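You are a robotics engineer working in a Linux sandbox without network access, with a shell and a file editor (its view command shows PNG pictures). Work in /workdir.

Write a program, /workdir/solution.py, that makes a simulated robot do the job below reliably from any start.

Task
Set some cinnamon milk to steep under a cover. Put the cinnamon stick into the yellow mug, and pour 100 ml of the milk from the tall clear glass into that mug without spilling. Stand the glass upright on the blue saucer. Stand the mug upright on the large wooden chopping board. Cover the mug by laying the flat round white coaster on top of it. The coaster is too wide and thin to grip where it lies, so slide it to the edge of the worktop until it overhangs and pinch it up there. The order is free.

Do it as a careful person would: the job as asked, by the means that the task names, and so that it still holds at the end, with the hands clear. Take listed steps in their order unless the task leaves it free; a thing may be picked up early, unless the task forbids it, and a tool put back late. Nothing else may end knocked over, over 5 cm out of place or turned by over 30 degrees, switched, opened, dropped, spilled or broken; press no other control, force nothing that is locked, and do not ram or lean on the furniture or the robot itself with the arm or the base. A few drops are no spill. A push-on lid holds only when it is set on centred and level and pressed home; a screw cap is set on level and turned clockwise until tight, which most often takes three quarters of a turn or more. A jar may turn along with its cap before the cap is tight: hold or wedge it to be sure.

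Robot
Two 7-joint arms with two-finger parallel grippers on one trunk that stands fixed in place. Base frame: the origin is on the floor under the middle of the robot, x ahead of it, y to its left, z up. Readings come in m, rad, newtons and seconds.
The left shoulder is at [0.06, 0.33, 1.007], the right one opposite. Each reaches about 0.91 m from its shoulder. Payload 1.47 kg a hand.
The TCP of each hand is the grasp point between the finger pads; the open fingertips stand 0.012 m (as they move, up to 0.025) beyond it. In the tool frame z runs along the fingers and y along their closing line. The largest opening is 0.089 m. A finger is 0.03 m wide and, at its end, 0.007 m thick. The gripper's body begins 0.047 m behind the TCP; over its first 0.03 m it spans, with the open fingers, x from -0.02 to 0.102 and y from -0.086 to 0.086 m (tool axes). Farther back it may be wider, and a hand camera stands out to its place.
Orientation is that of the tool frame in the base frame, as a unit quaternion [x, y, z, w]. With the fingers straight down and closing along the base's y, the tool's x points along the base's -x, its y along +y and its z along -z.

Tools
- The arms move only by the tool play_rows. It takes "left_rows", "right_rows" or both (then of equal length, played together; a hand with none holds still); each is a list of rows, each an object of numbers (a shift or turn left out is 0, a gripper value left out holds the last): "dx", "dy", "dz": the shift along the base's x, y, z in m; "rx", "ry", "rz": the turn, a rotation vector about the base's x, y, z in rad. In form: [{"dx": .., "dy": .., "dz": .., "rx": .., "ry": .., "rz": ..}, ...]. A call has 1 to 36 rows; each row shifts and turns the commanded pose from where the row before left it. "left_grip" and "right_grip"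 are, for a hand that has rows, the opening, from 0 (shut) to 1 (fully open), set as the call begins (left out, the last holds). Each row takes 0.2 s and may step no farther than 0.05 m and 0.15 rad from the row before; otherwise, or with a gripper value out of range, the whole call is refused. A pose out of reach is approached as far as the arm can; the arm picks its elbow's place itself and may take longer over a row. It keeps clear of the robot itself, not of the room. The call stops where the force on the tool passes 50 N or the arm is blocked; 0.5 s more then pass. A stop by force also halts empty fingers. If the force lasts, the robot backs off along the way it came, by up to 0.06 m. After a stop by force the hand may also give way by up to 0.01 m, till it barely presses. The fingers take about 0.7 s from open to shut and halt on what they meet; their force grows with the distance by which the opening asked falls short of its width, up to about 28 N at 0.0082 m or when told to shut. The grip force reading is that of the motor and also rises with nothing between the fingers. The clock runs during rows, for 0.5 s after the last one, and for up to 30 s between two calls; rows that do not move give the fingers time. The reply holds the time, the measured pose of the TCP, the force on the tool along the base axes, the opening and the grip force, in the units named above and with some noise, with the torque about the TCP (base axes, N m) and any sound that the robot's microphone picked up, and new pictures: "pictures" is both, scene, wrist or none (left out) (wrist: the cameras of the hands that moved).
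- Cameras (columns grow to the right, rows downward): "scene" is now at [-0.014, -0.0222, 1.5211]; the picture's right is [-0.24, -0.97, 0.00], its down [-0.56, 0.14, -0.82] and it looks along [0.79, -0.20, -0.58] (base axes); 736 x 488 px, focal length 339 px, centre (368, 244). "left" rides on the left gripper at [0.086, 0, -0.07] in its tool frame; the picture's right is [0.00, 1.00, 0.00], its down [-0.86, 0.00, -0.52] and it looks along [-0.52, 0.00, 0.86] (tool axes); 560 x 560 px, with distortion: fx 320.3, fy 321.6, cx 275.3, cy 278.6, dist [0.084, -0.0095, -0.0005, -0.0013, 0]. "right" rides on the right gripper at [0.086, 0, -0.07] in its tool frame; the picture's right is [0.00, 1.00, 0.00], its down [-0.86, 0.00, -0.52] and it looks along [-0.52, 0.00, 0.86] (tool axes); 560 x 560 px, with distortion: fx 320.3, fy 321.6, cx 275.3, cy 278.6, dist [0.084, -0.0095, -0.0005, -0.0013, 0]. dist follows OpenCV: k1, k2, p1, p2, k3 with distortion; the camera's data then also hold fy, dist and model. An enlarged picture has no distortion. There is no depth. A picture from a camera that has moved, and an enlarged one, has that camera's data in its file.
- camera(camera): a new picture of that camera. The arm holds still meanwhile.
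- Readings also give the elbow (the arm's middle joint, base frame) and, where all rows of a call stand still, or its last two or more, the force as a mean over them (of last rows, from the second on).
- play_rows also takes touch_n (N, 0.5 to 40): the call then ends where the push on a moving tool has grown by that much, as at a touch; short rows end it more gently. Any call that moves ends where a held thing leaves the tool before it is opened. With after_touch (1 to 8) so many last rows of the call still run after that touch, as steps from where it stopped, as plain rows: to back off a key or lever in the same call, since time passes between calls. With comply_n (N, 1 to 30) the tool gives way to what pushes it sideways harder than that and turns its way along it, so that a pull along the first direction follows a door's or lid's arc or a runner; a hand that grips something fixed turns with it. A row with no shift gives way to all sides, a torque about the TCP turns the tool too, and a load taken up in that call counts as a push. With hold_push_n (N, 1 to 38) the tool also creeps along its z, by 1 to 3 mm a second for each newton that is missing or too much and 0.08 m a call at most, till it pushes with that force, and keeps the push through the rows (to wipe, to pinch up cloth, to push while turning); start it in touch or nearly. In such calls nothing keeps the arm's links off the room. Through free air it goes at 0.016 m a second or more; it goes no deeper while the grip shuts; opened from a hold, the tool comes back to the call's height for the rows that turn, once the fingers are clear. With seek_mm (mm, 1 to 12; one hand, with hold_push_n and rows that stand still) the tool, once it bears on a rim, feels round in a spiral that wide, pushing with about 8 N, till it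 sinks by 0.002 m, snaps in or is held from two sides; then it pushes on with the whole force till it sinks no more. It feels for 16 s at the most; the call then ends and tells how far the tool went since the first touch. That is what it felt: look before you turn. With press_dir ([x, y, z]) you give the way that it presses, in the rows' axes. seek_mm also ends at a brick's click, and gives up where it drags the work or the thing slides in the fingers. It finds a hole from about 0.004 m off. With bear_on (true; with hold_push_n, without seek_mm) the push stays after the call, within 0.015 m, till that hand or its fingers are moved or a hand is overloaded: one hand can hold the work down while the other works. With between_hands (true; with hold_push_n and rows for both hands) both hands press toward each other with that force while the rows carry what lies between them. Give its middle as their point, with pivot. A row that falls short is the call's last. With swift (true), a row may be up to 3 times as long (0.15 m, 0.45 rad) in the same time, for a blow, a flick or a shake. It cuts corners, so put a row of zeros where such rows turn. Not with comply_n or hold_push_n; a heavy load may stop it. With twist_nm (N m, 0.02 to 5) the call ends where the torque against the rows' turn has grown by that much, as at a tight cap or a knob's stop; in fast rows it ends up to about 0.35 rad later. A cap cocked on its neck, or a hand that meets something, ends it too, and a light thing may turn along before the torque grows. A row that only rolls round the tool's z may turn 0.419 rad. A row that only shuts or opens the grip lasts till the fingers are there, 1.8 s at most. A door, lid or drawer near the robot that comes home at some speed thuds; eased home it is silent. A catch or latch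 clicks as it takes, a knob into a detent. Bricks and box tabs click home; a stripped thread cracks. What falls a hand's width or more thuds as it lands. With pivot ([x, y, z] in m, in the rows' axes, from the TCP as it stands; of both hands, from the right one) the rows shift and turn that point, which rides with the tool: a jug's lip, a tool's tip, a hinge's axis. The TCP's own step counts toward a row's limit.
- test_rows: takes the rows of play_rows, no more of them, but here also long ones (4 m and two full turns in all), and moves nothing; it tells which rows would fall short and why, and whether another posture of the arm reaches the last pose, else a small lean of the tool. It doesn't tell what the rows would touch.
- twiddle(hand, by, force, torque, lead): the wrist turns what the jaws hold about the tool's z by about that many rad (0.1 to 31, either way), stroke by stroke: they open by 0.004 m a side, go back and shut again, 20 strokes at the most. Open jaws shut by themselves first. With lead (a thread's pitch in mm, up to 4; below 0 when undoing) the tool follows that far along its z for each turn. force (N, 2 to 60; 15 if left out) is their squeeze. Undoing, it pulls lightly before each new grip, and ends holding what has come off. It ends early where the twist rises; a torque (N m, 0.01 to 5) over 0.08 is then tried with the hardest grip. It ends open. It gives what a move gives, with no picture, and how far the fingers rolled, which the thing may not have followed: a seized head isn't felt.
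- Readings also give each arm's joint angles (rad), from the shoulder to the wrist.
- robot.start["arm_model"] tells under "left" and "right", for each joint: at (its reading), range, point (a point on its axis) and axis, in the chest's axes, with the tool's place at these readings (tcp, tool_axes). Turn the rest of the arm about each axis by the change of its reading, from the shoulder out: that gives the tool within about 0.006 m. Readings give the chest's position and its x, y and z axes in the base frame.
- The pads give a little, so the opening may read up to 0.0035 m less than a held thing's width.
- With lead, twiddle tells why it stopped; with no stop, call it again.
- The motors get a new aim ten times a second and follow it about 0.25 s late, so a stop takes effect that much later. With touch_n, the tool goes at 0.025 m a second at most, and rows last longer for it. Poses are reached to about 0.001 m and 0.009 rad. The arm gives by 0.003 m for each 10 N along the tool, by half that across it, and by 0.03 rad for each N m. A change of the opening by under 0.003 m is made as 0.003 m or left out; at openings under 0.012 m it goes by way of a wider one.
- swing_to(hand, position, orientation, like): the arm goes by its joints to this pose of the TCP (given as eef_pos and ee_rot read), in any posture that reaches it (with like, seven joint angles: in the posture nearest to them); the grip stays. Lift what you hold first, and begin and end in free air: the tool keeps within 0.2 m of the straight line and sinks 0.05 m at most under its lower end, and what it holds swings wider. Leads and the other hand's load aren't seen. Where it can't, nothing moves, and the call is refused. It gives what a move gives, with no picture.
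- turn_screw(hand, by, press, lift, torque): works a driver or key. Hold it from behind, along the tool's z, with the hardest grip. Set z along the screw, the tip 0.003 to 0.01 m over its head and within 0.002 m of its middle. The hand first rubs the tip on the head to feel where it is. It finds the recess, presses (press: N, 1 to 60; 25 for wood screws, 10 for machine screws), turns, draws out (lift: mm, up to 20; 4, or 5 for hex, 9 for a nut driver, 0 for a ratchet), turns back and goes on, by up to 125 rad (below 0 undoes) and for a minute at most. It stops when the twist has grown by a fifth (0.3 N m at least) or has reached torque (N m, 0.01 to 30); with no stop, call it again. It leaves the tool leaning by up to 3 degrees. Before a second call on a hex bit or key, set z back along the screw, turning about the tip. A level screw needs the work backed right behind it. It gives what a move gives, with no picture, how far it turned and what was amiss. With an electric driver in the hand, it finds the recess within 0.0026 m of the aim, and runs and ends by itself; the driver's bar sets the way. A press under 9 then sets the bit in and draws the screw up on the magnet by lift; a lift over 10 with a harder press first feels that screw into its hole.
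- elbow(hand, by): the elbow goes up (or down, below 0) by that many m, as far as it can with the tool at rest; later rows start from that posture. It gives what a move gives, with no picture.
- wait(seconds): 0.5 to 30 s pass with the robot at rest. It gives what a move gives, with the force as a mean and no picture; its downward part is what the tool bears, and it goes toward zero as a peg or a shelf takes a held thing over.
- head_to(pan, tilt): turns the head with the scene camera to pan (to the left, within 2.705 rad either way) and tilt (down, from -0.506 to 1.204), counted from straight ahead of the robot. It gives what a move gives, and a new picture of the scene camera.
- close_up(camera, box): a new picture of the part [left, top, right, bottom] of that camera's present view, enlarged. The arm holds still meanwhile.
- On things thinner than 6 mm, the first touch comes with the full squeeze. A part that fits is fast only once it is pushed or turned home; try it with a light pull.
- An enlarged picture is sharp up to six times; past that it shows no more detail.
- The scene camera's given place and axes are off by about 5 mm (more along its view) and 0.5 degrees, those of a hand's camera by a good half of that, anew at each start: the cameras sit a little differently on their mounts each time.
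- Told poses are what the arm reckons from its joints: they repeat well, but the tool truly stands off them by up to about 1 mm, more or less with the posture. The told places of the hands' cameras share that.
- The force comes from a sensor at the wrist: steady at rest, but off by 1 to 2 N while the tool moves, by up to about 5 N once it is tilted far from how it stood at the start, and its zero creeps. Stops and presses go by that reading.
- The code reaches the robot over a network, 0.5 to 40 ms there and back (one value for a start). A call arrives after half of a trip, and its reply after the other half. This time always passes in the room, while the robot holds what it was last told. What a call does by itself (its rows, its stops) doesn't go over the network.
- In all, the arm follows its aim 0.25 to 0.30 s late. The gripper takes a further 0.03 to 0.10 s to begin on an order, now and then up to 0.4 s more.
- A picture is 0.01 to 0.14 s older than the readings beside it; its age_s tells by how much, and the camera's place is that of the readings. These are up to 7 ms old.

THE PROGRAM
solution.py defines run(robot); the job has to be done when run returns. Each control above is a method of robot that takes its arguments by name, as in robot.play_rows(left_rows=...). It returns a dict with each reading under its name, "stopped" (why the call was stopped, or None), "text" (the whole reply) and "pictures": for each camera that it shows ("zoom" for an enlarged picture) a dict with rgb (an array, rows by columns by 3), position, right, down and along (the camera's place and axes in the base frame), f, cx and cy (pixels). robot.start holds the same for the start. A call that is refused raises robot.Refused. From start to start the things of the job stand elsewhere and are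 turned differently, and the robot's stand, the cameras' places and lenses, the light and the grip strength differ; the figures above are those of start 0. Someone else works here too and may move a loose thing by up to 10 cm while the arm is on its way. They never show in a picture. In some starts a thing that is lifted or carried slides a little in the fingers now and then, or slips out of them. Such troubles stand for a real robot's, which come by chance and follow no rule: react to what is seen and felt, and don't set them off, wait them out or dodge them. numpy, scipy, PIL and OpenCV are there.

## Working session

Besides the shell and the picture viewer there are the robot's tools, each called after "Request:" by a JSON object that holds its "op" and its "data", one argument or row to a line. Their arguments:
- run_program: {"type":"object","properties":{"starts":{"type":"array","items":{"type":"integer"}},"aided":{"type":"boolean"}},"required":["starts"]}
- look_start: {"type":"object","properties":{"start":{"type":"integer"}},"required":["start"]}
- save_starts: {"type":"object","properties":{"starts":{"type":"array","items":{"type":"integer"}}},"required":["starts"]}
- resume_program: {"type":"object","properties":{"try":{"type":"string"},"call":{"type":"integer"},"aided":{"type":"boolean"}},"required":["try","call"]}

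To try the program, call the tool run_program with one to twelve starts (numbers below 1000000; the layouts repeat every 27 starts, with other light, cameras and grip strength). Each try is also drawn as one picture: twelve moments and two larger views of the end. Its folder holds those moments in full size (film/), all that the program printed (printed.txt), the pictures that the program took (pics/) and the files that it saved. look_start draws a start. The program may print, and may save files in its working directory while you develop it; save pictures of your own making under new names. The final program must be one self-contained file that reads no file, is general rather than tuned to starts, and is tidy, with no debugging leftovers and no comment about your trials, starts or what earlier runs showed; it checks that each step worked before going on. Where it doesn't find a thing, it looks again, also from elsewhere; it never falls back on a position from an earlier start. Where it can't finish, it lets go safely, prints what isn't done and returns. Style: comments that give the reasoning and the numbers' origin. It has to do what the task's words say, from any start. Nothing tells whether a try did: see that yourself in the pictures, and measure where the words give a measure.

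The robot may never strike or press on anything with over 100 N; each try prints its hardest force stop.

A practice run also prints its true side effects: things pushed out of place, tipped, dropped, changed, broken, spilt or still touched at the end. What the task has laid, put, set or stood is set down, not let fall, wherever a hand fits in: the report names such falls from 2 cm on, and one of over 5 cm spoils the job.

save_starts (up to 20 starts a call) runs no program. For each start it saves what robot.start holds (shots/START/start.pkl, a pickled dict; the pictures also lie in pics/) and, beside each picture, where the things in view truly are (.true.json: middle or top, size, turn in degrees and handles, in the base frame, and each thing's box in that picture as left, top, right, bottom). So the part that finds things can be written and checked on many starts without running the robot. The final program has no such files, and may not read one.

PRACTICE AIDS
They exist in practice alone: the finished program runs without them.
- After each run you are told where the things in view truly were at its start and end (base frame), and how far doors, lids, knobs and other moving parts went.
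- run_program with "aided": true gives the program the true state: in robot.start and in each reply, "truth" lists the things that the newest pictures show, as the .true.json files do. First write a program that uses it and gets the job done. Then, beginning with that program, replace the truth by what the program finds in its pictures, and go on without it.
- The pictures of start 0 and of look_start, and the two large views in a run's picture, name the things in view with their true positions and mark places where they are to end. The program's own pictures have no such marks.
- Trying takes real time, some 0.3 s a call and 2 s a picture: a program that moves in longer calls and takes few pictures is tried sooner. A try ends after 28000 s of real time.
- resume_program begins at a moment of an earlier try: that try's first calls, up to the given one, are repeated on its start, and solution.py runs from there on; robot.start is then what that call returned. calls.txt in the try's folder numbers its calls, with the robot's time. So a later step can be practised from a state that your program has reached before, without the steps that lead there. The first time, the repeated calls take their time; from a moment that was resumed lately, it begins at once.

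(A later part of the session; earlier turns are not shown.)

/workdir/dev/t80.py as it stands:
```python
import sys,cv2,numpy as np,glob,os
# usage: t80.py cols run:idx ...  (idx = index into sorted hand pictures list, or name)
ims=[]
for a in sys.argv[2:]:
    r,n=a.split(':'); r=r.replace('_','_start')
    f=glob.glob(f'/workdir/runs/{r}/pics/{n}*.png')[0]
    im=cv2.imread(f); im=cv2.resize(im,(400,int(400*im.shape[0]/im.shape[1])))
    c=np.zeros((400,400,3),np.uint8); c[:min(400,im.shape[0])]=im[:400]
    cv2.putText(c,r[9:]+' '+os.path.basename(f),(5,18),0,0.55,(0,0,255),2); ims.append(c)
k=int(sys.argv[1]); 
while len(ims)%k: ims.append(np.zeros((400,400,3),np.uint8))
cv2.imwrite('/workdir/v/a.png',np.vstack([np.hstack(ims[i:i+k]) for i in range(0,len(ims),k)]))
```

View /workdir/v/a.png

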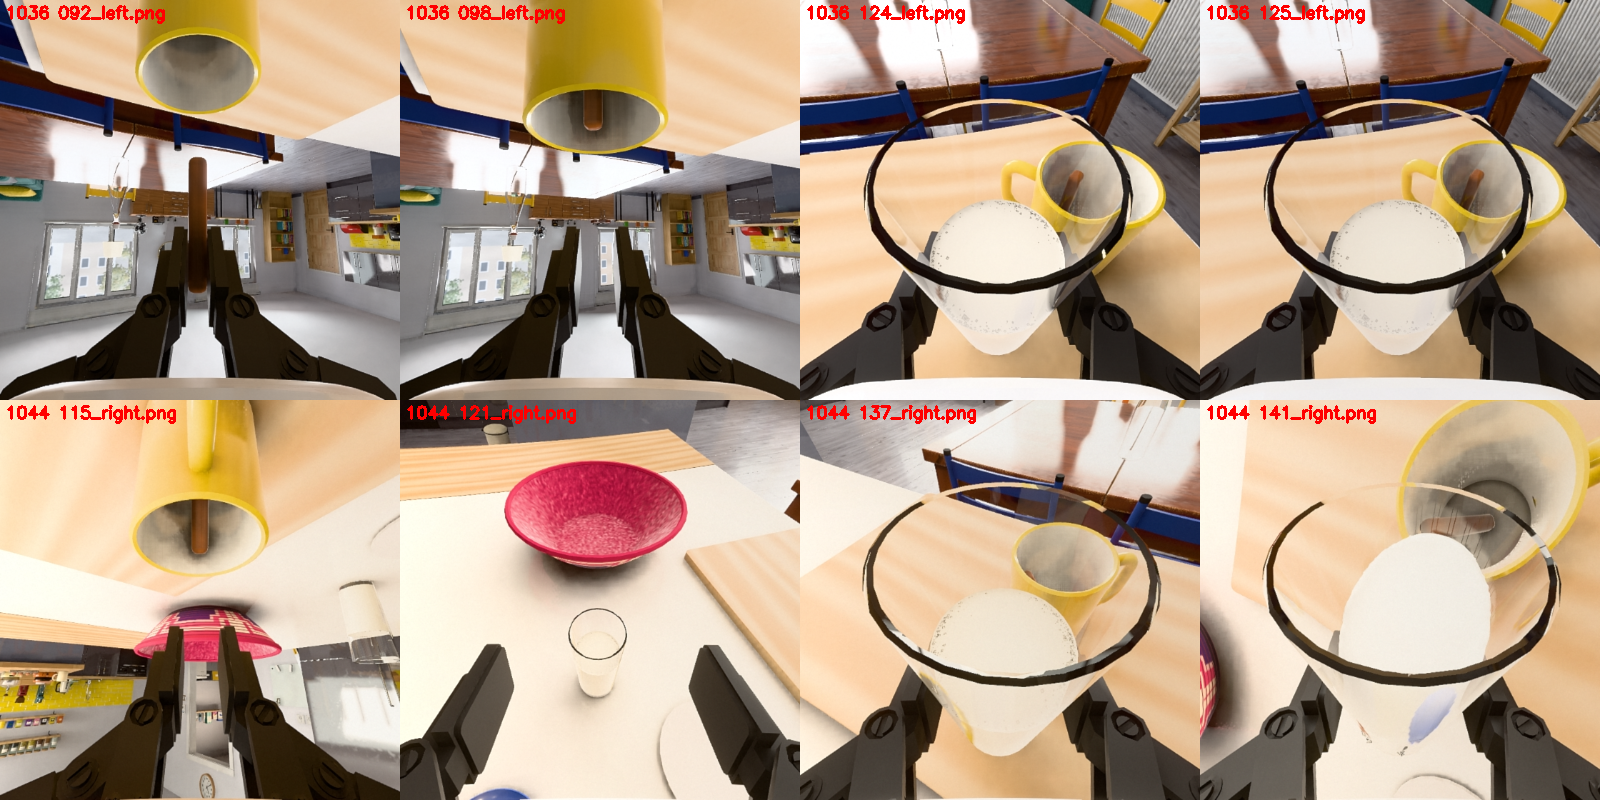

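Request:
{"op": "run_program", "data": {
  "starts": [1048,1049,1050,1051,1052,1053,1054,1055,1056,1057,1058,1059]
}}

```text
start 1048: the program ran to its end; ended at 468 s after 238 calls; force stops 0; side effects: none; picture: runs/053_start1048/film.png
truly, at the start (base frame, m): cinnamon stick middle [0.507, 0.486, 0.915], turned -163.0 degrees; yellow mug middle [0.779, 0.25, 0.956], turned 0.0 degrees; tall glass middle [0.661, 0.624, 0.98], turned -150.0 degrees; saucer middle [0.675, 0.48, 0.919], turned -156.0 degrees; large chopping board top [0.715, -0.035, 0.928], turned 0.0 degrees; coaster middle [0.566, 0.226, 0.913], turned -71.0 degrees
truly, at the end (base frame, m): yellow mug middle [0.628, 0.007, 0.974], turned -36.0 degrees; tall glass middle [0.676, 0.479, 0.986], turned 176.0 degrees; saucer middle [0.675, 0.48, 0.919], turned -155.0 degrees; coaster middle [0.611, 0.024, 1.024], turned -89.0 degrees
truly, parts that move: island top drawer slides from 0 (shut) to 430 (open) mm: 0 at the start, 0 to 0 on the way, 0 at the end; island cupboard door turns from 0 (shut) to 105 (open) degrees: 0 at the start, 0 to 0 on the way, 0 at the end
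Trouble: the glass has slid in the fingers.
Done: 102 ml of milk steep under the coaster.

start 1049: the program ran to its end; ended at 435 s after 200 calls; force stops 0; side effects: none; picture: runs/053_start1049/film.png
truly, at the start (base frame, m): cinnamon stick middle [0.662, -0.195, 0.915], turned 4.0 degrees; yellow mug middle [0.779, -0.3, 0.956], turned 0.0 degrees; tall glass middle [0.565, 0.0, 0.98], turned 101.0 degrees; saucer middle [0.631, 0.138, 0.919], turned -149.0 degrees; large chopping board top [0.715, -0.585, 0.928], turned 0.0 degrees; coaster middle [0.526, -0.297, 0.913], turned -174.0 degrees
truly, at the end (base frame, m): yellow mug middle [0.664, -0.592, 0.974], turned -36.0 degrees; tall glass middle [0.628, 0.137, 0.986], turned 112.0 degrees; saucer middle [0.631, 0.138, 0.919], turned -149.0 degrees; coaster middle [0.655, -0.576, 1.024], turned 137.0 degrees
truly, parts that move: island top drawer slides from 0 (shut) to 430 (open) mm: 0 at the start, 0 to 0 on the way, 0 at the end
Trouble: the jaws shut to 0.000 m, which is not the stick.
Done: 107 ml of milk steep under the coaster.

start 1050: the program ran to its end; ended at 351 s after 162 calls; force stops 0; side effects: none; picture: runs/053_start1050/film.png
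truly, at the start (base frame, m): cinnamon stick middle [0.566, 0.253, 0.915], turned 2.0 degrees; yellow mug middle [0.711, 0.154, 0.956], turned 88.0 degrees; tall glass middle [0.733, 0.456, 0.98], turned 118.0 degrees; saucer middle [0.557, 0.421, 0.919], turned -131.0 degrees; large chopping board top [0.715, -0.135, 0.928], turned 0.0 degrees; coaster middle [0.557, 0.139, 0.913], turned -10.0 degrees; large chopping board middle [0.715, -0.135, 0.919], turned 0.0 degrees
truly, at the end (base frame, m): yellow mug middle [0.63, -0.072, 0.974], turned 52.0 degrees; tall glass middle [0.558, 0.424, 0.986], turned 86.0 degrees; saucer middle [0.557, 0.421, 0.919], turned -131.0 degrees; large chopping board top [0.715, -0.135, 0.928], turned 0.0 degrees; coaster middle [0.617, -0.088, 1.024], turned -17.0 degrees
truly, parts that move: island top drawer slides from 0 (shut) to 430 (open) mm: 0 at the start, 0 to 0 on the way, 0 at the end; island cupboard door turns from 0 (shut) to 105 (open) degrees: 0 at the start, 0 to 0 on the way, 0 at the end
Done: 100 ml of milk steep under the coaster.

start 1051: the program ran to its end; ended at 648 s after 341 calls; force stops 0; side effects: none; picture: runs/053_start1051/film.png
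truly, at the start (base frame, m): cinnamon stick middle [0.609, 0.313, 0.915], turned 140.0 degrees; yellow mug middle [0.779, 0.2, 0.956], turned 0.0 degrees; tall glass middle [0.718, 0.375, 0.98], turned -118.0 degrees; saucer middle [0.642, 0.522, 0.919], turned 117.0 degrees; large chopping board top [0.715, -0.085, 0.928], turned 0.0 degrees; coaster middle [0.545, 0.197, 0.913], turned 90.0 degrees
truly, at the end (base frame, m): yellow mug middle [0.631, -0.04, 0.974], turned -4.0 degrees; tall glass middle [0.638, 0.524, 0.986], turned -130.0 degrees; saucer middle [0.642, 0.522, 0.919], turned 117.0 degrees; coaster middle [0.609, -0.033, 1.024], turned 63.0 degrees
truly, parts that move: island top drawer slides from 0 (shut) to 430 (open) mm: 0 at the start, 0 to 0 on the way, 0 at the end; island cupboard door turns from 0 (shut) to 105 (open) degrees: 0 at the start, 0 to 0 on the way, 0 at the end
Trouble: the glass has slid in the fingers.
Trouble: the glass has slid in the fingers.
Done: 98 ml of milk steep under the coaster.

start 1052: the program ran to its end; ended at 494 s after 251 calls; force stops 0; side effects: none; picture: runs/053_start1052/film.png
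truly, at the start (base frame, m): cinnamon stick middle [0.488, 0.246, 0.915], turned 21.0 degrees; yellow mug middle [0.708, 0.327, 0.956], turned -45.0 degrees; tall glass middle [0.557, 0.672, 0.98], turned 44.0 degrees; saucer middle [0.431, 0.361, 0.919], turned -47.0 degrees; large chopping board top [0.919, 0.092, 0.928], turned 45.0 degrees; coaster middle [0.618, 0.174, 0.913], turned -16.0 degrees
truly, at the end (base frame, m): yellow mug middle [0.824, 0.045, 0.974], turned -56.0 degrees; tall glass middle [0.431, 0.365, 0.986], turned -23.0 degrees; saucer middle [0.431, 0.361, 0.919], turned -47.0 degrees; large chopping board top [0.919, 0.092, 0.928], turned 45.0 degrees; coaster middle [0.81, 0.065, 1.024], turned -51.0 degrees
truly, parts that move: island top drawer slides from 0 (shut) to 430 (open) mm: 0 at the start, 0 to 0 on the way, 0 at the end; island cupboard door turns from 0 (shut) to 105 (open) degrees: 0 at the start, 0 to 0 on the way, 0 at the end
Trouble: the glass has slid in the fingers.
Done: 106 ml of milk steep under the coaster.

start 1053: the program ran to its end; ended at 654 s after 354 calls; force stops 0; side effects: tall glass tipped; spilled 141 ml or g; tall glass was dropped, not set down; something was spilt; picture: runs/053_start1053/film.png
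truly, at the start (base frame, m): cinnamon stick middle [0.726, -0.132, 0.915], turned 39.0 degrees; yellow mug middle [0.73, -0.339, 0.956], turned 99.0 degrees; tall glass middle [0.78, 0.113, 0.98], turned 17.0 degrees; saucer middle [0.555, 0.144, 0.919], turned -108.0 degrees; large chopping board top [0.715, -0.585, 0.928], turned 0.0 degrees; coaster middle [0.536, -0.153, 0.913], turned 73.0 degrees
truly, at the end (base frame, m): cinnamon stick middle [0.666, -0.594, 0.973], turned 122.0 degrees; yellow mug middle [0.654, -0.563, 0.974], turned 99.0 degrees; tall glass middle [0.614, -0.255, 0.939], turned 107.0 degrees; saucer middle [0.555, 0.144, 0.919], turned -108.0 degrees; large chopping board top [0.715, -0.585, 0.928], turned 0.0 degrees; coaster middle [0.536, -0.153, 0.913], turned 73.0 degrees
truly, parts that move: island top drawer slides from 0 (shut) to 430 (open) mm: 0 at the start, 0 to 0 on the way, 0 at the end
Trouble: the glass has slid in the fingers.
Trouble: the glass has slid in the fingers.
Trouble: the glass has slid in the fingers.
Trouble: the right arm was stopped: stopped in row 22 (right hand): the held thing left the tool; the commanded pose is now the measured one.
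Trouble: the glass has slipped out of the fingers.
Not done: the milk is not poured; the glass is not on the saucer; the mug is not covered.

start 1054: the program ran to its end; ended at 494 s after 236 calls; force stops 0; side effects: none; picture: runs/053_start1054/film.png
truly, at the start (base frame, m): cinnamon stick middle [0.564, 0.344, 0.915], turned 24.0 degrees; yellow mug middle [0.732, 0.154, 0.956], turned 84.0 degrees; tall glass middle [0.712, 0.396, 0.98], turned 106.0 degrees; saucer middle [0.544, 0.568, 0.919], turned -177.0 degrees; large chopping board top [0.715, -0.085, 0.928], turned 0.0 degrees; coaster middle [0.59, 0.194, 0.913], turned -78.0 degrees
truly, at the end (base frame, m): yellow mug middle [0.617, -0.016, 0.974], turned 85.0 degrees; tall glass middle [0.542, 0.569, 0.986], turned 100.0 degrees; saucer middle [0.544, 0.568, 0.919], turned -177.0 degrees; large chopping board top [0.715, -0.085, 0.928], turned 0.0 degrees; coaster middle [0.612, -0.032, 1.024], turned -92.0 degrees
truly, parts that move: island top drawer slides from 0 (shut) to 430 (open) mm: 0 at the start, 0 to 0 on the way, 0 at the end; island cupboard door turns from 0 (shut) to 105 (open) degrees: 0 at the start, 0 to 0 on the way, 0 at the end
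Trouble: the jaws shut to 0.000 m, which is not the stick.
Trouble: the stick is not where it was.
Done: 98 ml of milk steep under the coaster.

start 1055: the program ran to its end; ended at 388 s after 180 calls; force stops 0; side effects: none; picture: runs/053_start1055/film.png
truly, at the start (base frame, m): cinnamon stick middle [0.746, 0.281, 0.915], turned -75.0 degrees; yellow mug middle [0.779, 0.15, 0.956], turned 0.0 degrees; tall glass middle [0.697, 0.536, 0.98], turned 164.0 degrees; saucer middle [0.641, 0.365, 0.919], turned 89.0 degrees; large chopping board top [0.715, -0.135, 0.928], turned 0.0 degrees; coaster middle [0.602, 0.123, 0.913], turned 85.0 degrees
truly, at the end (base frame, m): yellow mug middle [0.628, -0.085, 0.974], turned -20.0 degrees; tall glass middle [0.641, 0.364, 0.986], turned 100.0 degrees; saucer middle [0.641, 0.365, 0.919], turned 89.0 degrees; large chopping board top [0.715, -0.135, 0.928], turned 0.0 degrees; coaster middle [0.611, -0.079, 1.024], turned 80.0 degrees
truly, parts that move: island top drawer slides from 0 (shut) to 430 (open) mm: 0 at the start, 0 to 0 on the way, 0 at the end; island cupboard door turns from 0 (shut) to 105 (open) degrees: 0 at the start, 0 to 0 on the way, 0 at the end
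Done: 102 ml of milk steep under the coaster.

start 1056: the program ran to its end; ended at 483 s after 222 calls; force stops 0; side effects: none; picture: runs/053_start1056/film.png
truly, at the start (base frame, m): cinnamon stick middle [0.532, 0.188, 0.915], turned -111.0 degrees; yellow mug middle [0.779, 0.25, 0.956], turned 0.0 degrees; saucer middle [0.533, 0.497, 0.919], turned -92.0 degrees; large chopping board top [0.715, -0.035, 0.928], turned 0.0 degrees; coaster middle [0.638, 0.257, 0.913], turned 89.0 degrees
truly, at the end (base frame, m): yellow mug middle [0.632, 0.015, 0.974], turned -18.0 degrees; tall glass middle [0.533, 0.497, 0.986], turned 74.0 degrees; saucer middle [0.533, 0.497, 0.919], turned -92.0 degrees; coaster middle [0.614, 0.022, 1.024], turned 72.0 degrees
truly, parts that move: island cupboard door turns from 0 (shut) to 105 (open) degrees: 0 at the start, 0 to 0 on the way, 0 at the end; island top drawer slides from 0 (shut) to 430 (open) mm: 0 at the start, 0 to 0 on the way, 0 at the end
Done: 109 ml of milk steep under the coaster.

start 1057: the program ran to its end; ended at 337 s after 164 calls; force stops 0; side effects: none; picture: runs/053_start1057/film.png
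truly, at the start (base frame, m): cinnamon stick middle [0.634, 0.536, 0.915], turned -120.0 degrees; yellow mug middle [0.779, 0.2, 0.956], turned 0.0 degrees; tall glass middle [0.709, 0.318, 0.98], turned -64.0 degrees; saucer middle [0.57, 0.372, 0.919], turned 18.0 degrees; large chopping board top [0.715, -0.085, 0.928], turned 0.0 degrees; coaster middle [0.598, 0.181, 0.913], turned 14.0 degrees
truly, at the end (base frame, m): yellow mug middle [0.629, -0.033, 0.974], turned 0.0 degrees; tall glass middle [0.571, 0.37, 0.986], turned -107.0 degrees; saucer middle [0.57, 0.372, 0.919], turned 18.0 degrees; coaster middle [0.611, -0.031, 1.024], turned -13.0 degrees
truly, parts that move: island top drawer slides from 0 (shut) to 430 (open) mm: 0 at the start, 0 to 0 on the way, 0 at the end; island cupboard door turns from 0 (shut) to 105 (open) degrees: 0 at the start, 0 to 0 on the way, 0 at the end
Done: 103 ml of milk steep under the coaster.

start 1058: the program ran to its end; ended at 627 s after 300 calls; force stops 0; side effects: none; picture: runs/053_start1058/film.png
truly, at the start (base frame, m): cinnamon stick middle [0.54, 0.47, 0.915], turned -61.0 degrees; yellow mug middle [0.74, 0.268, 0.956], turned -51.0 degrees; tall glass middle [0.569, 0.67, 0.98], turned -107.0 degrees; saucer middle [0.29, 0.475, 0.919], turned 177.0 degrees; large chopping board top [0.919, 0.092, 0.928], turned 45.0 degrees; coaster middle [0.622, 0.198, 0.913], turned 45.0 degrees
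truly, at the end (base frame, m): cinnamon stick middle [0.839, 0.059, 0.974], turned 149.0 degrees; yellow mug middle [0.834, 0.048, 0.974], turned -24.0 degrees; tall glass middle [0.29, 0.473, 0.986], turned -155.0 degrees; saucer middle [0.29, 0.475, 0.919], turned 177.0 degrees; large chopping board top [0.919, 0.092, 0.928], turned 45.0 degrees; coaster middle [0.819, 0.058, 1.024], turned -1.0 degrees
truly, parts that move: island top drawer slides from 0 (shut) to 430 (open) mm: 0 at the start, 0 to 0 on the way, 0 at the end; island cupboard door turns from 0 (shut) to 105 (open) degrees: 0 at the start, 0 to 0 on the way, 0 at the end
Trouble: the mug has slid in the fingers.
Trouble: the mug has slid in the fingers.
Done: 103 ml of milk steep under the coaster.

start 1059: the program ran to its end; ended at 449 s after 225 calls; force stops 0; side effects: none; picture: runs/053_start1059/film.png
truly, at the start (base frame, m): cinnamon stick middle [0.711, -0.286, 0.915], turned -69.0 degrees; yellow mug middle [0.692, -0.409, 0.956], turned -45.0 degrees; tall glass middle [0.814, -0.016, 0.98], turned -87.0 degrees; saucer middle [0.755, -0.172, 0.919], turned -124.0 degrees; large chopping board top [0.446, -0.566, 0.928], turned -45.0 degrees; coaster middle [0.568, -0.231, 0.913], turned -56.0 degrees
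truly, at the end (base frame, m): yellow mug middle [0.49, -0.633, 0.974], turned -89.0 degrees; tall glass middle [0.773, -0.224, 0.986], turned -122.0 degrees; saucer middle [0.775, -0.227, 0.919], turned -125.0 degrees; large chopping board top [0.446, -0.566, 0.928], turned -45.0 degrees; coaster middle [0.492, -0.612, 1.024], turned -95.0 degrees
Done: 100 ml of milk steep under the coaster.
```

View /workdir/runs/053_start1053/film.png

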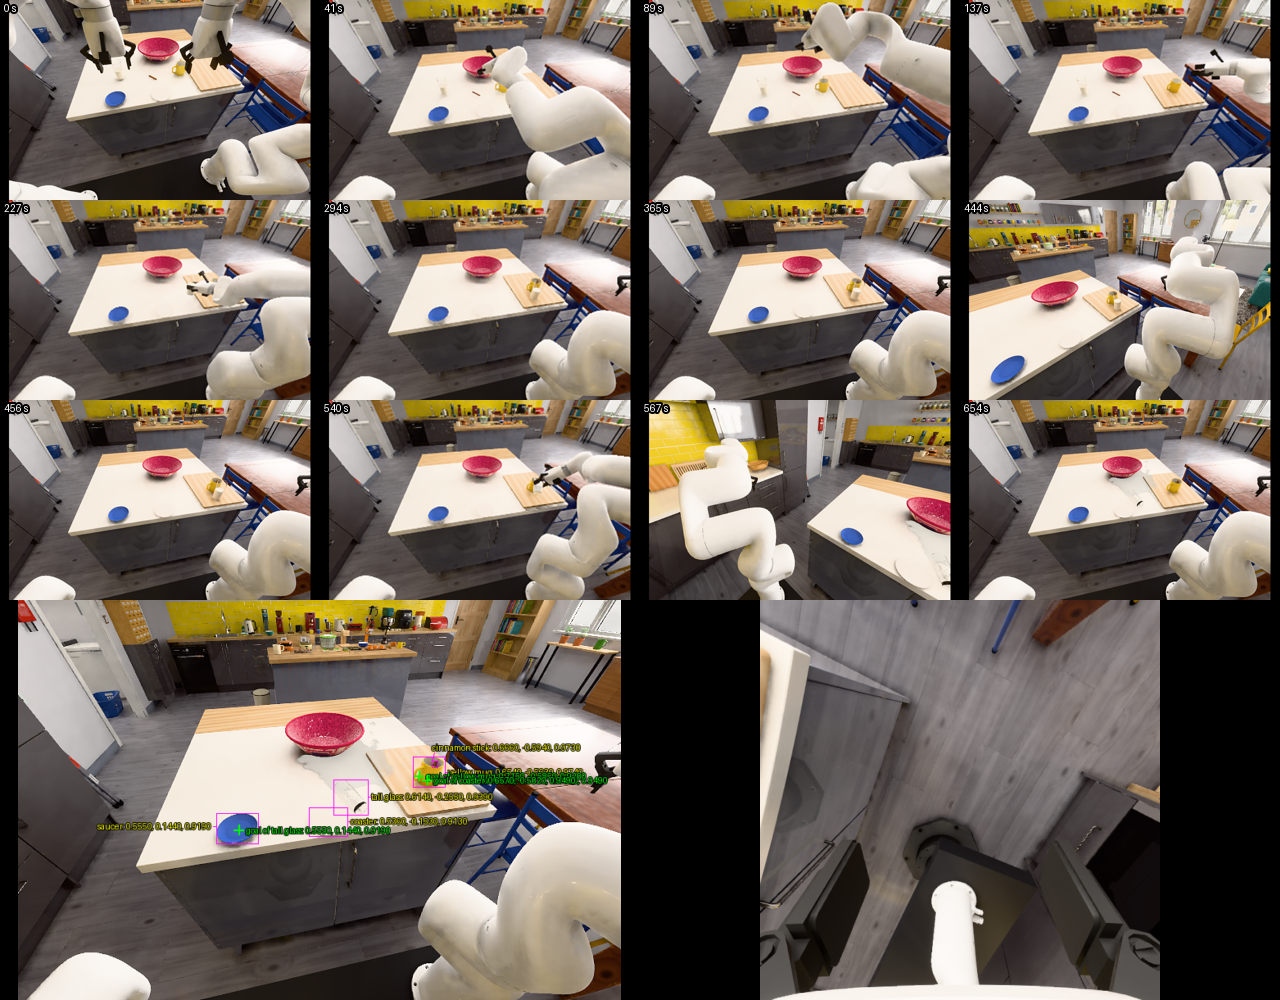

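```bash
cd /workdir/runs/053_start1053; cut -c1-170 calls.txt | sed -n 95,300p
```

```text
95 187.9 s swing_to
96 187.9 s camera
97 191.5 s play_rows
98 191.5 s camera
99 191.7 s camera
100 193.7 s play_rows
101 197.8 s play_rows
102 198.8 s play_rows
103 200.8 s play_rows
104 200.8 s camera
105 202.3 s play_rows
106 202.3 s camera
107 211.1 s play_rows
108 218.8 s play_rows
109 226.6 s play_rows
110 234.2 s play_rows
111 234.2 s camera
112 234.6 s camera
113 240.2 s play_rows
114 240.2 s camera
115 245.9 s play_rows
116 246.0 s camera
117 247.7 s play_rows
118 247.7 s camera
119 249.2 s play_rows
120 251.8 s play_rows
121 253.6 s play_rows
122 255.8 s play_rows
123 256.9 s play_rows
124 257.0 s camera
125 257.6 s camera
126 259.5 s play_rows
127 261.2 s swing_to
128 263.0 s swing_to
129 264.4 s head_to
130 264.4 s close_up
131 265.8 s head_to
132 265.8 s close_up
133 267.3 s head_to
134 267.3 s close_up
135 268.7 s head_to
136 268.7 s close_up
137 277.1 s head_to
138 278.7 s play_rows
139 280.8 s swing_to
140 280.9 s camera
141 285.7 s swing_to
142 288.1 s play_rows
143 289.9 s swing_to
144 289.9 s camera
145 294.3 s swing_to
146 295.8 s play_rows
147 297.6 s swing_to
148 297.6 s camera
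149 301.9 s play_rows
150 303.4 s swing_to
151 305.1 s swing_to
152 305.2 s camera
153 308.6 s play_rows
154 308.6 s camera
155 309.2 s camera
156 311.0 s play_rows
157 315.0 s play_rows
158 315.9 s play_rows
159 317.9 s play_rows
160 318.0 s camera
161 319.3 s play_rows
162 319.4 s camera
163 322.2 s play_rows
164 322.3 s camera
165 322.6 s camera
166 328.2 s play_rows
167 328.2 s camera
168 333.6 s play_rows
169 333.7 s camera
170 335.3 s play_rows
171 335.3 s camera
172 336.8 s play_rows
173 339.7 s play_rows
174 341.6 s play_rows
175 343.8 s play_rows
176 345.0 s play_rows
177 345.0 s camera
178 345.7 s camera
179 347.5 s play_rows
180 349.3 s swing_to
181 351.0 s swing_to
182 352.4 s head_to
183 352.4 s close_up
184 353.8 s head_to
185 353.8 s close_up
186 355.3 s head_to
187 355.3 s close_up
188 356.7 s head_to
189 356.7 s close_up
190 365.2 s head_to
191 366.9 s play_rows
192 368.9 s swing_to
193 369.0 s camera
194 373.8 s swing_to
195 376.1 s play_rows
196 378.0 s swing_to
197 378.0 s camera
198 382.0 s swing_to
199 383.6 s play_rows
200 385.3 s swing_to
201 385.4 s camera
202 389.1 s play_rows
203 391.0 s swing_to
204 393.0 s swing_to
205 393.0 s camera
206 396.3 s play_rows
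207 396.4 s camera
208 396.9 s camera
209 398.6 s play_rows
210 402.7 s play_rows
211 403.7 s play_rows
212 405.7 s play_rows
213 405.7 s camera
214 407.1 s play_rows
215 407.1 s camera
216 410.0 s play_rows
217 410.1 s camera
218 410.3 s camera
219 411.9 s head_to
220 412.0 s close_up
221 417.6 s play_rows
222 417.7 s camera
223 423.3 s play_rows
224 423.3 s camera
225 426.5 s play_rows
226 426.5 s camera
227 427.9 s play_rows
228 430.9 s play_rows
229 432.9 s play_rows
230 435.1 s play_rows
231 436.2 s play_rows
232 436.3 s camera
233 436.8 s camera
234 437.9 s play_rows
235 437.9 s camera
236 439.6 s play_rows
237 441.3 s swing_to
238 443.1 s swing_to
239 444.1 s head_to
240 444.2 s close_up
241 445.5 s head_to
242 445.6 s close_up
243 447.0 s head_to
244 447.1 s close_up
245 448.4 s head_to
246 448.5 s close_up
247 455.9 s head_to
248 457.6 s play_rows
249 459.6 s swing_to
250 459.7 s camera
251 464.5 s swing_to
252 466.9 s play_rows
253 468.7 s swing_to
254 468.7 s camera
255 471.1 s play_rows
256 472.3 s swing_to
257 472.3 s camera
258 474.3 s play_rows
259 476.1 s swing_to
260 476.2 s camera
261 478.7 s swing_to
262 480.3 s play_rows
263 482.0 s swing_to
264 482.0 s camera
265 484.9 s swing_to
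266 486.4 s play_rows
267 489.1 s swing_to
268 489.1 s camera
269 492.0 s swing_to
270 494.4 s play_rows
271 496.6 s swing_to
272 496.6 s camera
273 498.5 s play_rows
274 500.6 s swing_to
275 500.6 s camera
276 502.4 s play_rows
277 504.9 s swing_to
278 507.3 s swing_to
279 507.3 s camera
280 511.7 s play_rows
281 513.9 s swing_to
282 516.0 s swing_to
283 516.0 s camera
284 519.9 s play_rows
285 520.0 s camera
286 520.5 s camera
287 522.3 s play_rows
288 526.4 s play_rows
289 527.4 s play_rows
290 529.4 s play_rows
291 529.4 s camera
292 530.8 s play_rows
293 530.8 s camera
294 533.6 s play_rows
295 533.7 s camera
296 534.0 s camera
297 539.6 s play_rows
298 539.6 s camera
299 539.9 s camera
300 544.9 s play_rows
```

```bash
cd /workdir/runs/053_start1053; cut -c1-170 calls.txt | sed -n 300,312p; ls pics/*_right.png | xargs -n1 basename | tr '\n' ' '; cd ../../dev; python t80.py 4 053_1053:104 053_1053:111 053_1053:114 053_1053:116 053_1053:160 053_1053:164 053_1053:167 053_1053:169 053_1053:213 053_1053:217 053_1053:222 053_1053:224 053_1053:291 053_1053:295 053_1053:298 053_1053:299
```

```text
300 544.9 s play_rows
301 552.5 s play_rows
302 554.1 s play_rows
303 557.0 s play_rows
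304 558.9 s swing_to
305 560.8 s swing_to
306 562.2 s head_to
307 562.3 s close_up
308 563.6 s head_to
309 563.7 s close_up
310 565.1 s head_to
311 565.2 s close_up
312 566.5 s head_to
000_right.png 022_right.png 026_right.png 040_right.png 051_right.png 055_right.png 060_right.png 065_right.png 068_right.png 074_right.png 076_right.png 080_right.png 081_right.png 088_right.png 095_right.png 097_right.png 106_right.png 112_right.png 118_right.png 120_right.png 121_right.png 127_right.png 129_right.png 136_right.png 137_right.png 140_right.png 142_right.png 144_right.png 151_right.png 152_right.png 167_right.png 176_right.png 180_right.png 182_right.png 183_right.png 189_right.png 191_right.png 193_right.png 194_right.png 197_right.png 199_right.png 201_right.png 207_right.png 208_right.png 224_right.png 233_right.png 237_right.png 239_right.png 240_right.png 246_right.png 248_right.png 250_right.png 251_right.png 255_right.png 257_right.png 259_right.png 266_right.png 267_right.png 269_right.png 284_right.png 299_right.png 307_right.png 310_right.png 315_right.png 319_right.png 321_right.png 322_right.png 327_right.png 329_right.png 331_right.png 332_right.png 335_right.png 336_right.png 354_right.png 362_right.png 365_right.png 368_right.png 372_right.png 380_right.png 383_right.png 388_right.png 391_right.png Traceback (most recent call last):
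  File "/workdir/dev/t80.py", line 6, in <module>
    f=glob.glob(f'/workdir/runs/{r}/pics/{n}*.png')[0]
      ~~~~~~~~~~~~~~~~~~~~~~~~~~~~~~~~~~~~~~~~~~~~~^^^
IndexError: list index out of range
```

View /workdir/v/a.png

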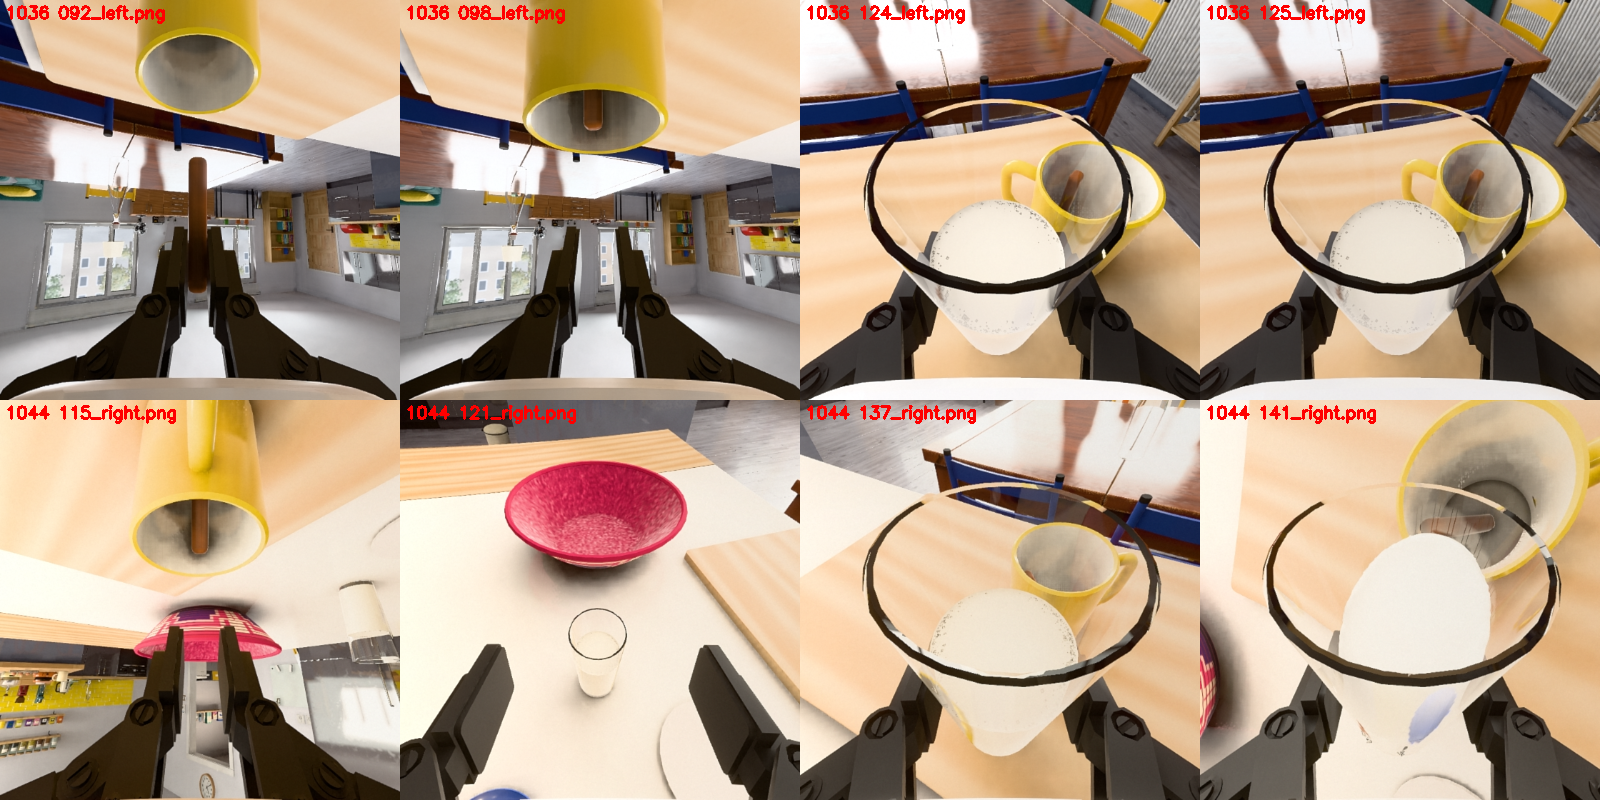

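```bash
cd /workdir/dev; python t80.py 4 053_1053:127 053_1053:136 053_1053:140 053_1053:142 053_1053:189 053_1053:193 053_1053:197 053_1053:199 053_1053:246 053_1053:250 053_1053:255 053_1053:257 053_1053:327 053_1053:331 053_1053:335 053_1053:336
```

```text
(no output)
```

View /workdir/v/a.png

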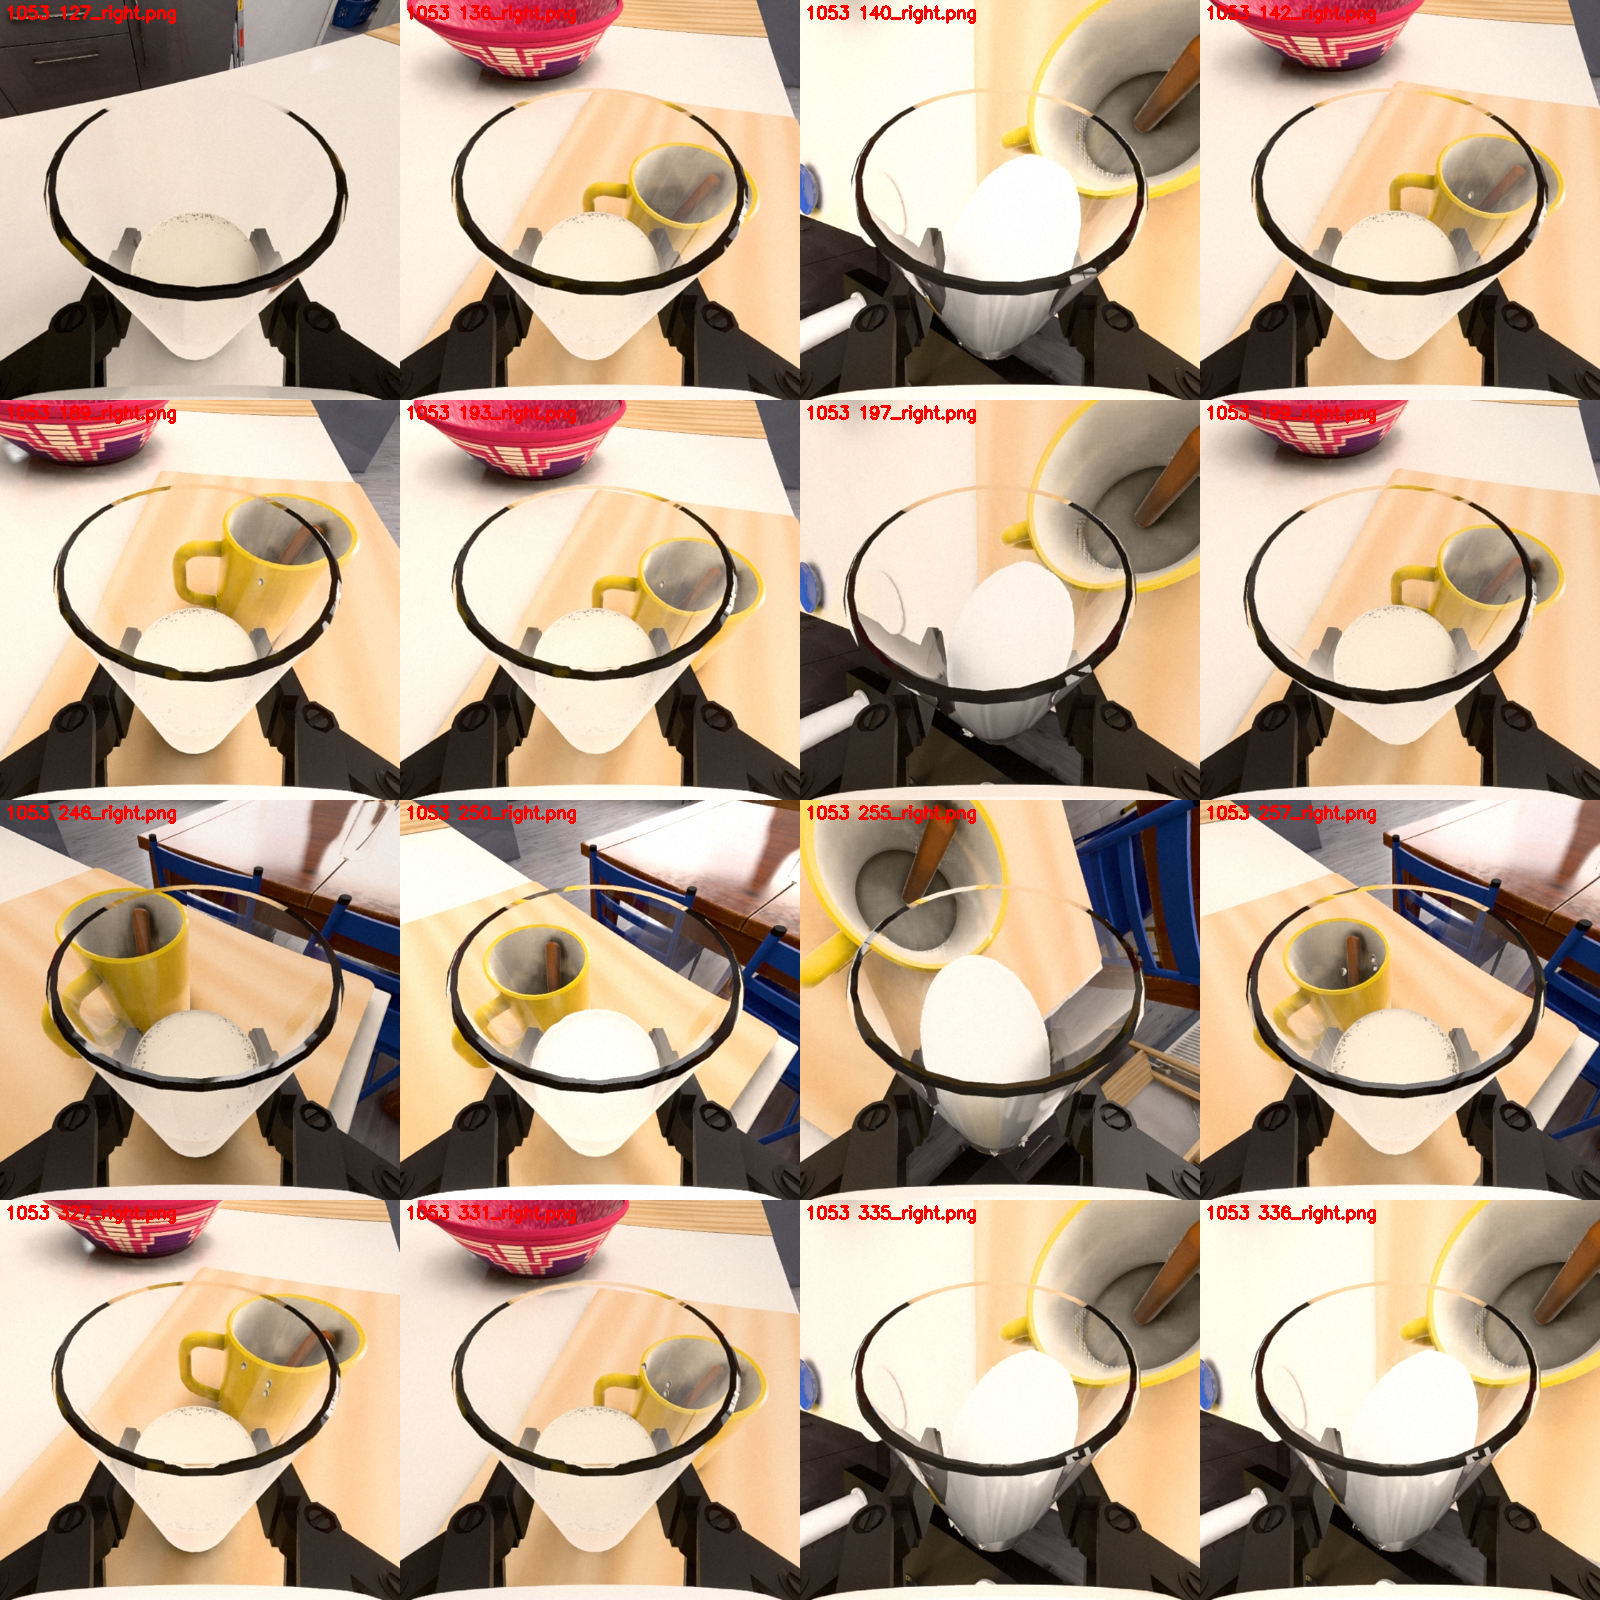

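```bash
cd /workdir/runs; for d in 0[3-9]*_start*; do if grep -q "slipped out\|left the tool" $d/printed.txt 2>/dev/null; then echo "$d: $(grep -h 'slipped out\|left the tool\|^Done\|^Not done' $d/printed.txt | cut -c1-110 | tr '\n' '|')"; fi; done; ls -d 0[3-9]*_start* | wc -l; grep -l "has slid" 0[3-9]*_start*/printed.txt | wc -l
```

```text
037_start137: Trouble: the left arm was stopped: stopped in row 4 (left hand): the held thing left the tool; the commanded p|Trouble: the glass has slipped out of the fingers.|Done: 104 ml of milk steep under the coaster.|
053_start1053: Trouble: the right arm was stopped: stopped in row 22 (right hand): the held thing left the tool; the commande|Trouble: the glass has slipped out of the fingers.|Not done: the milk is not poured; the glass is not on the saucer; the mug is not covered.|
246
64
```

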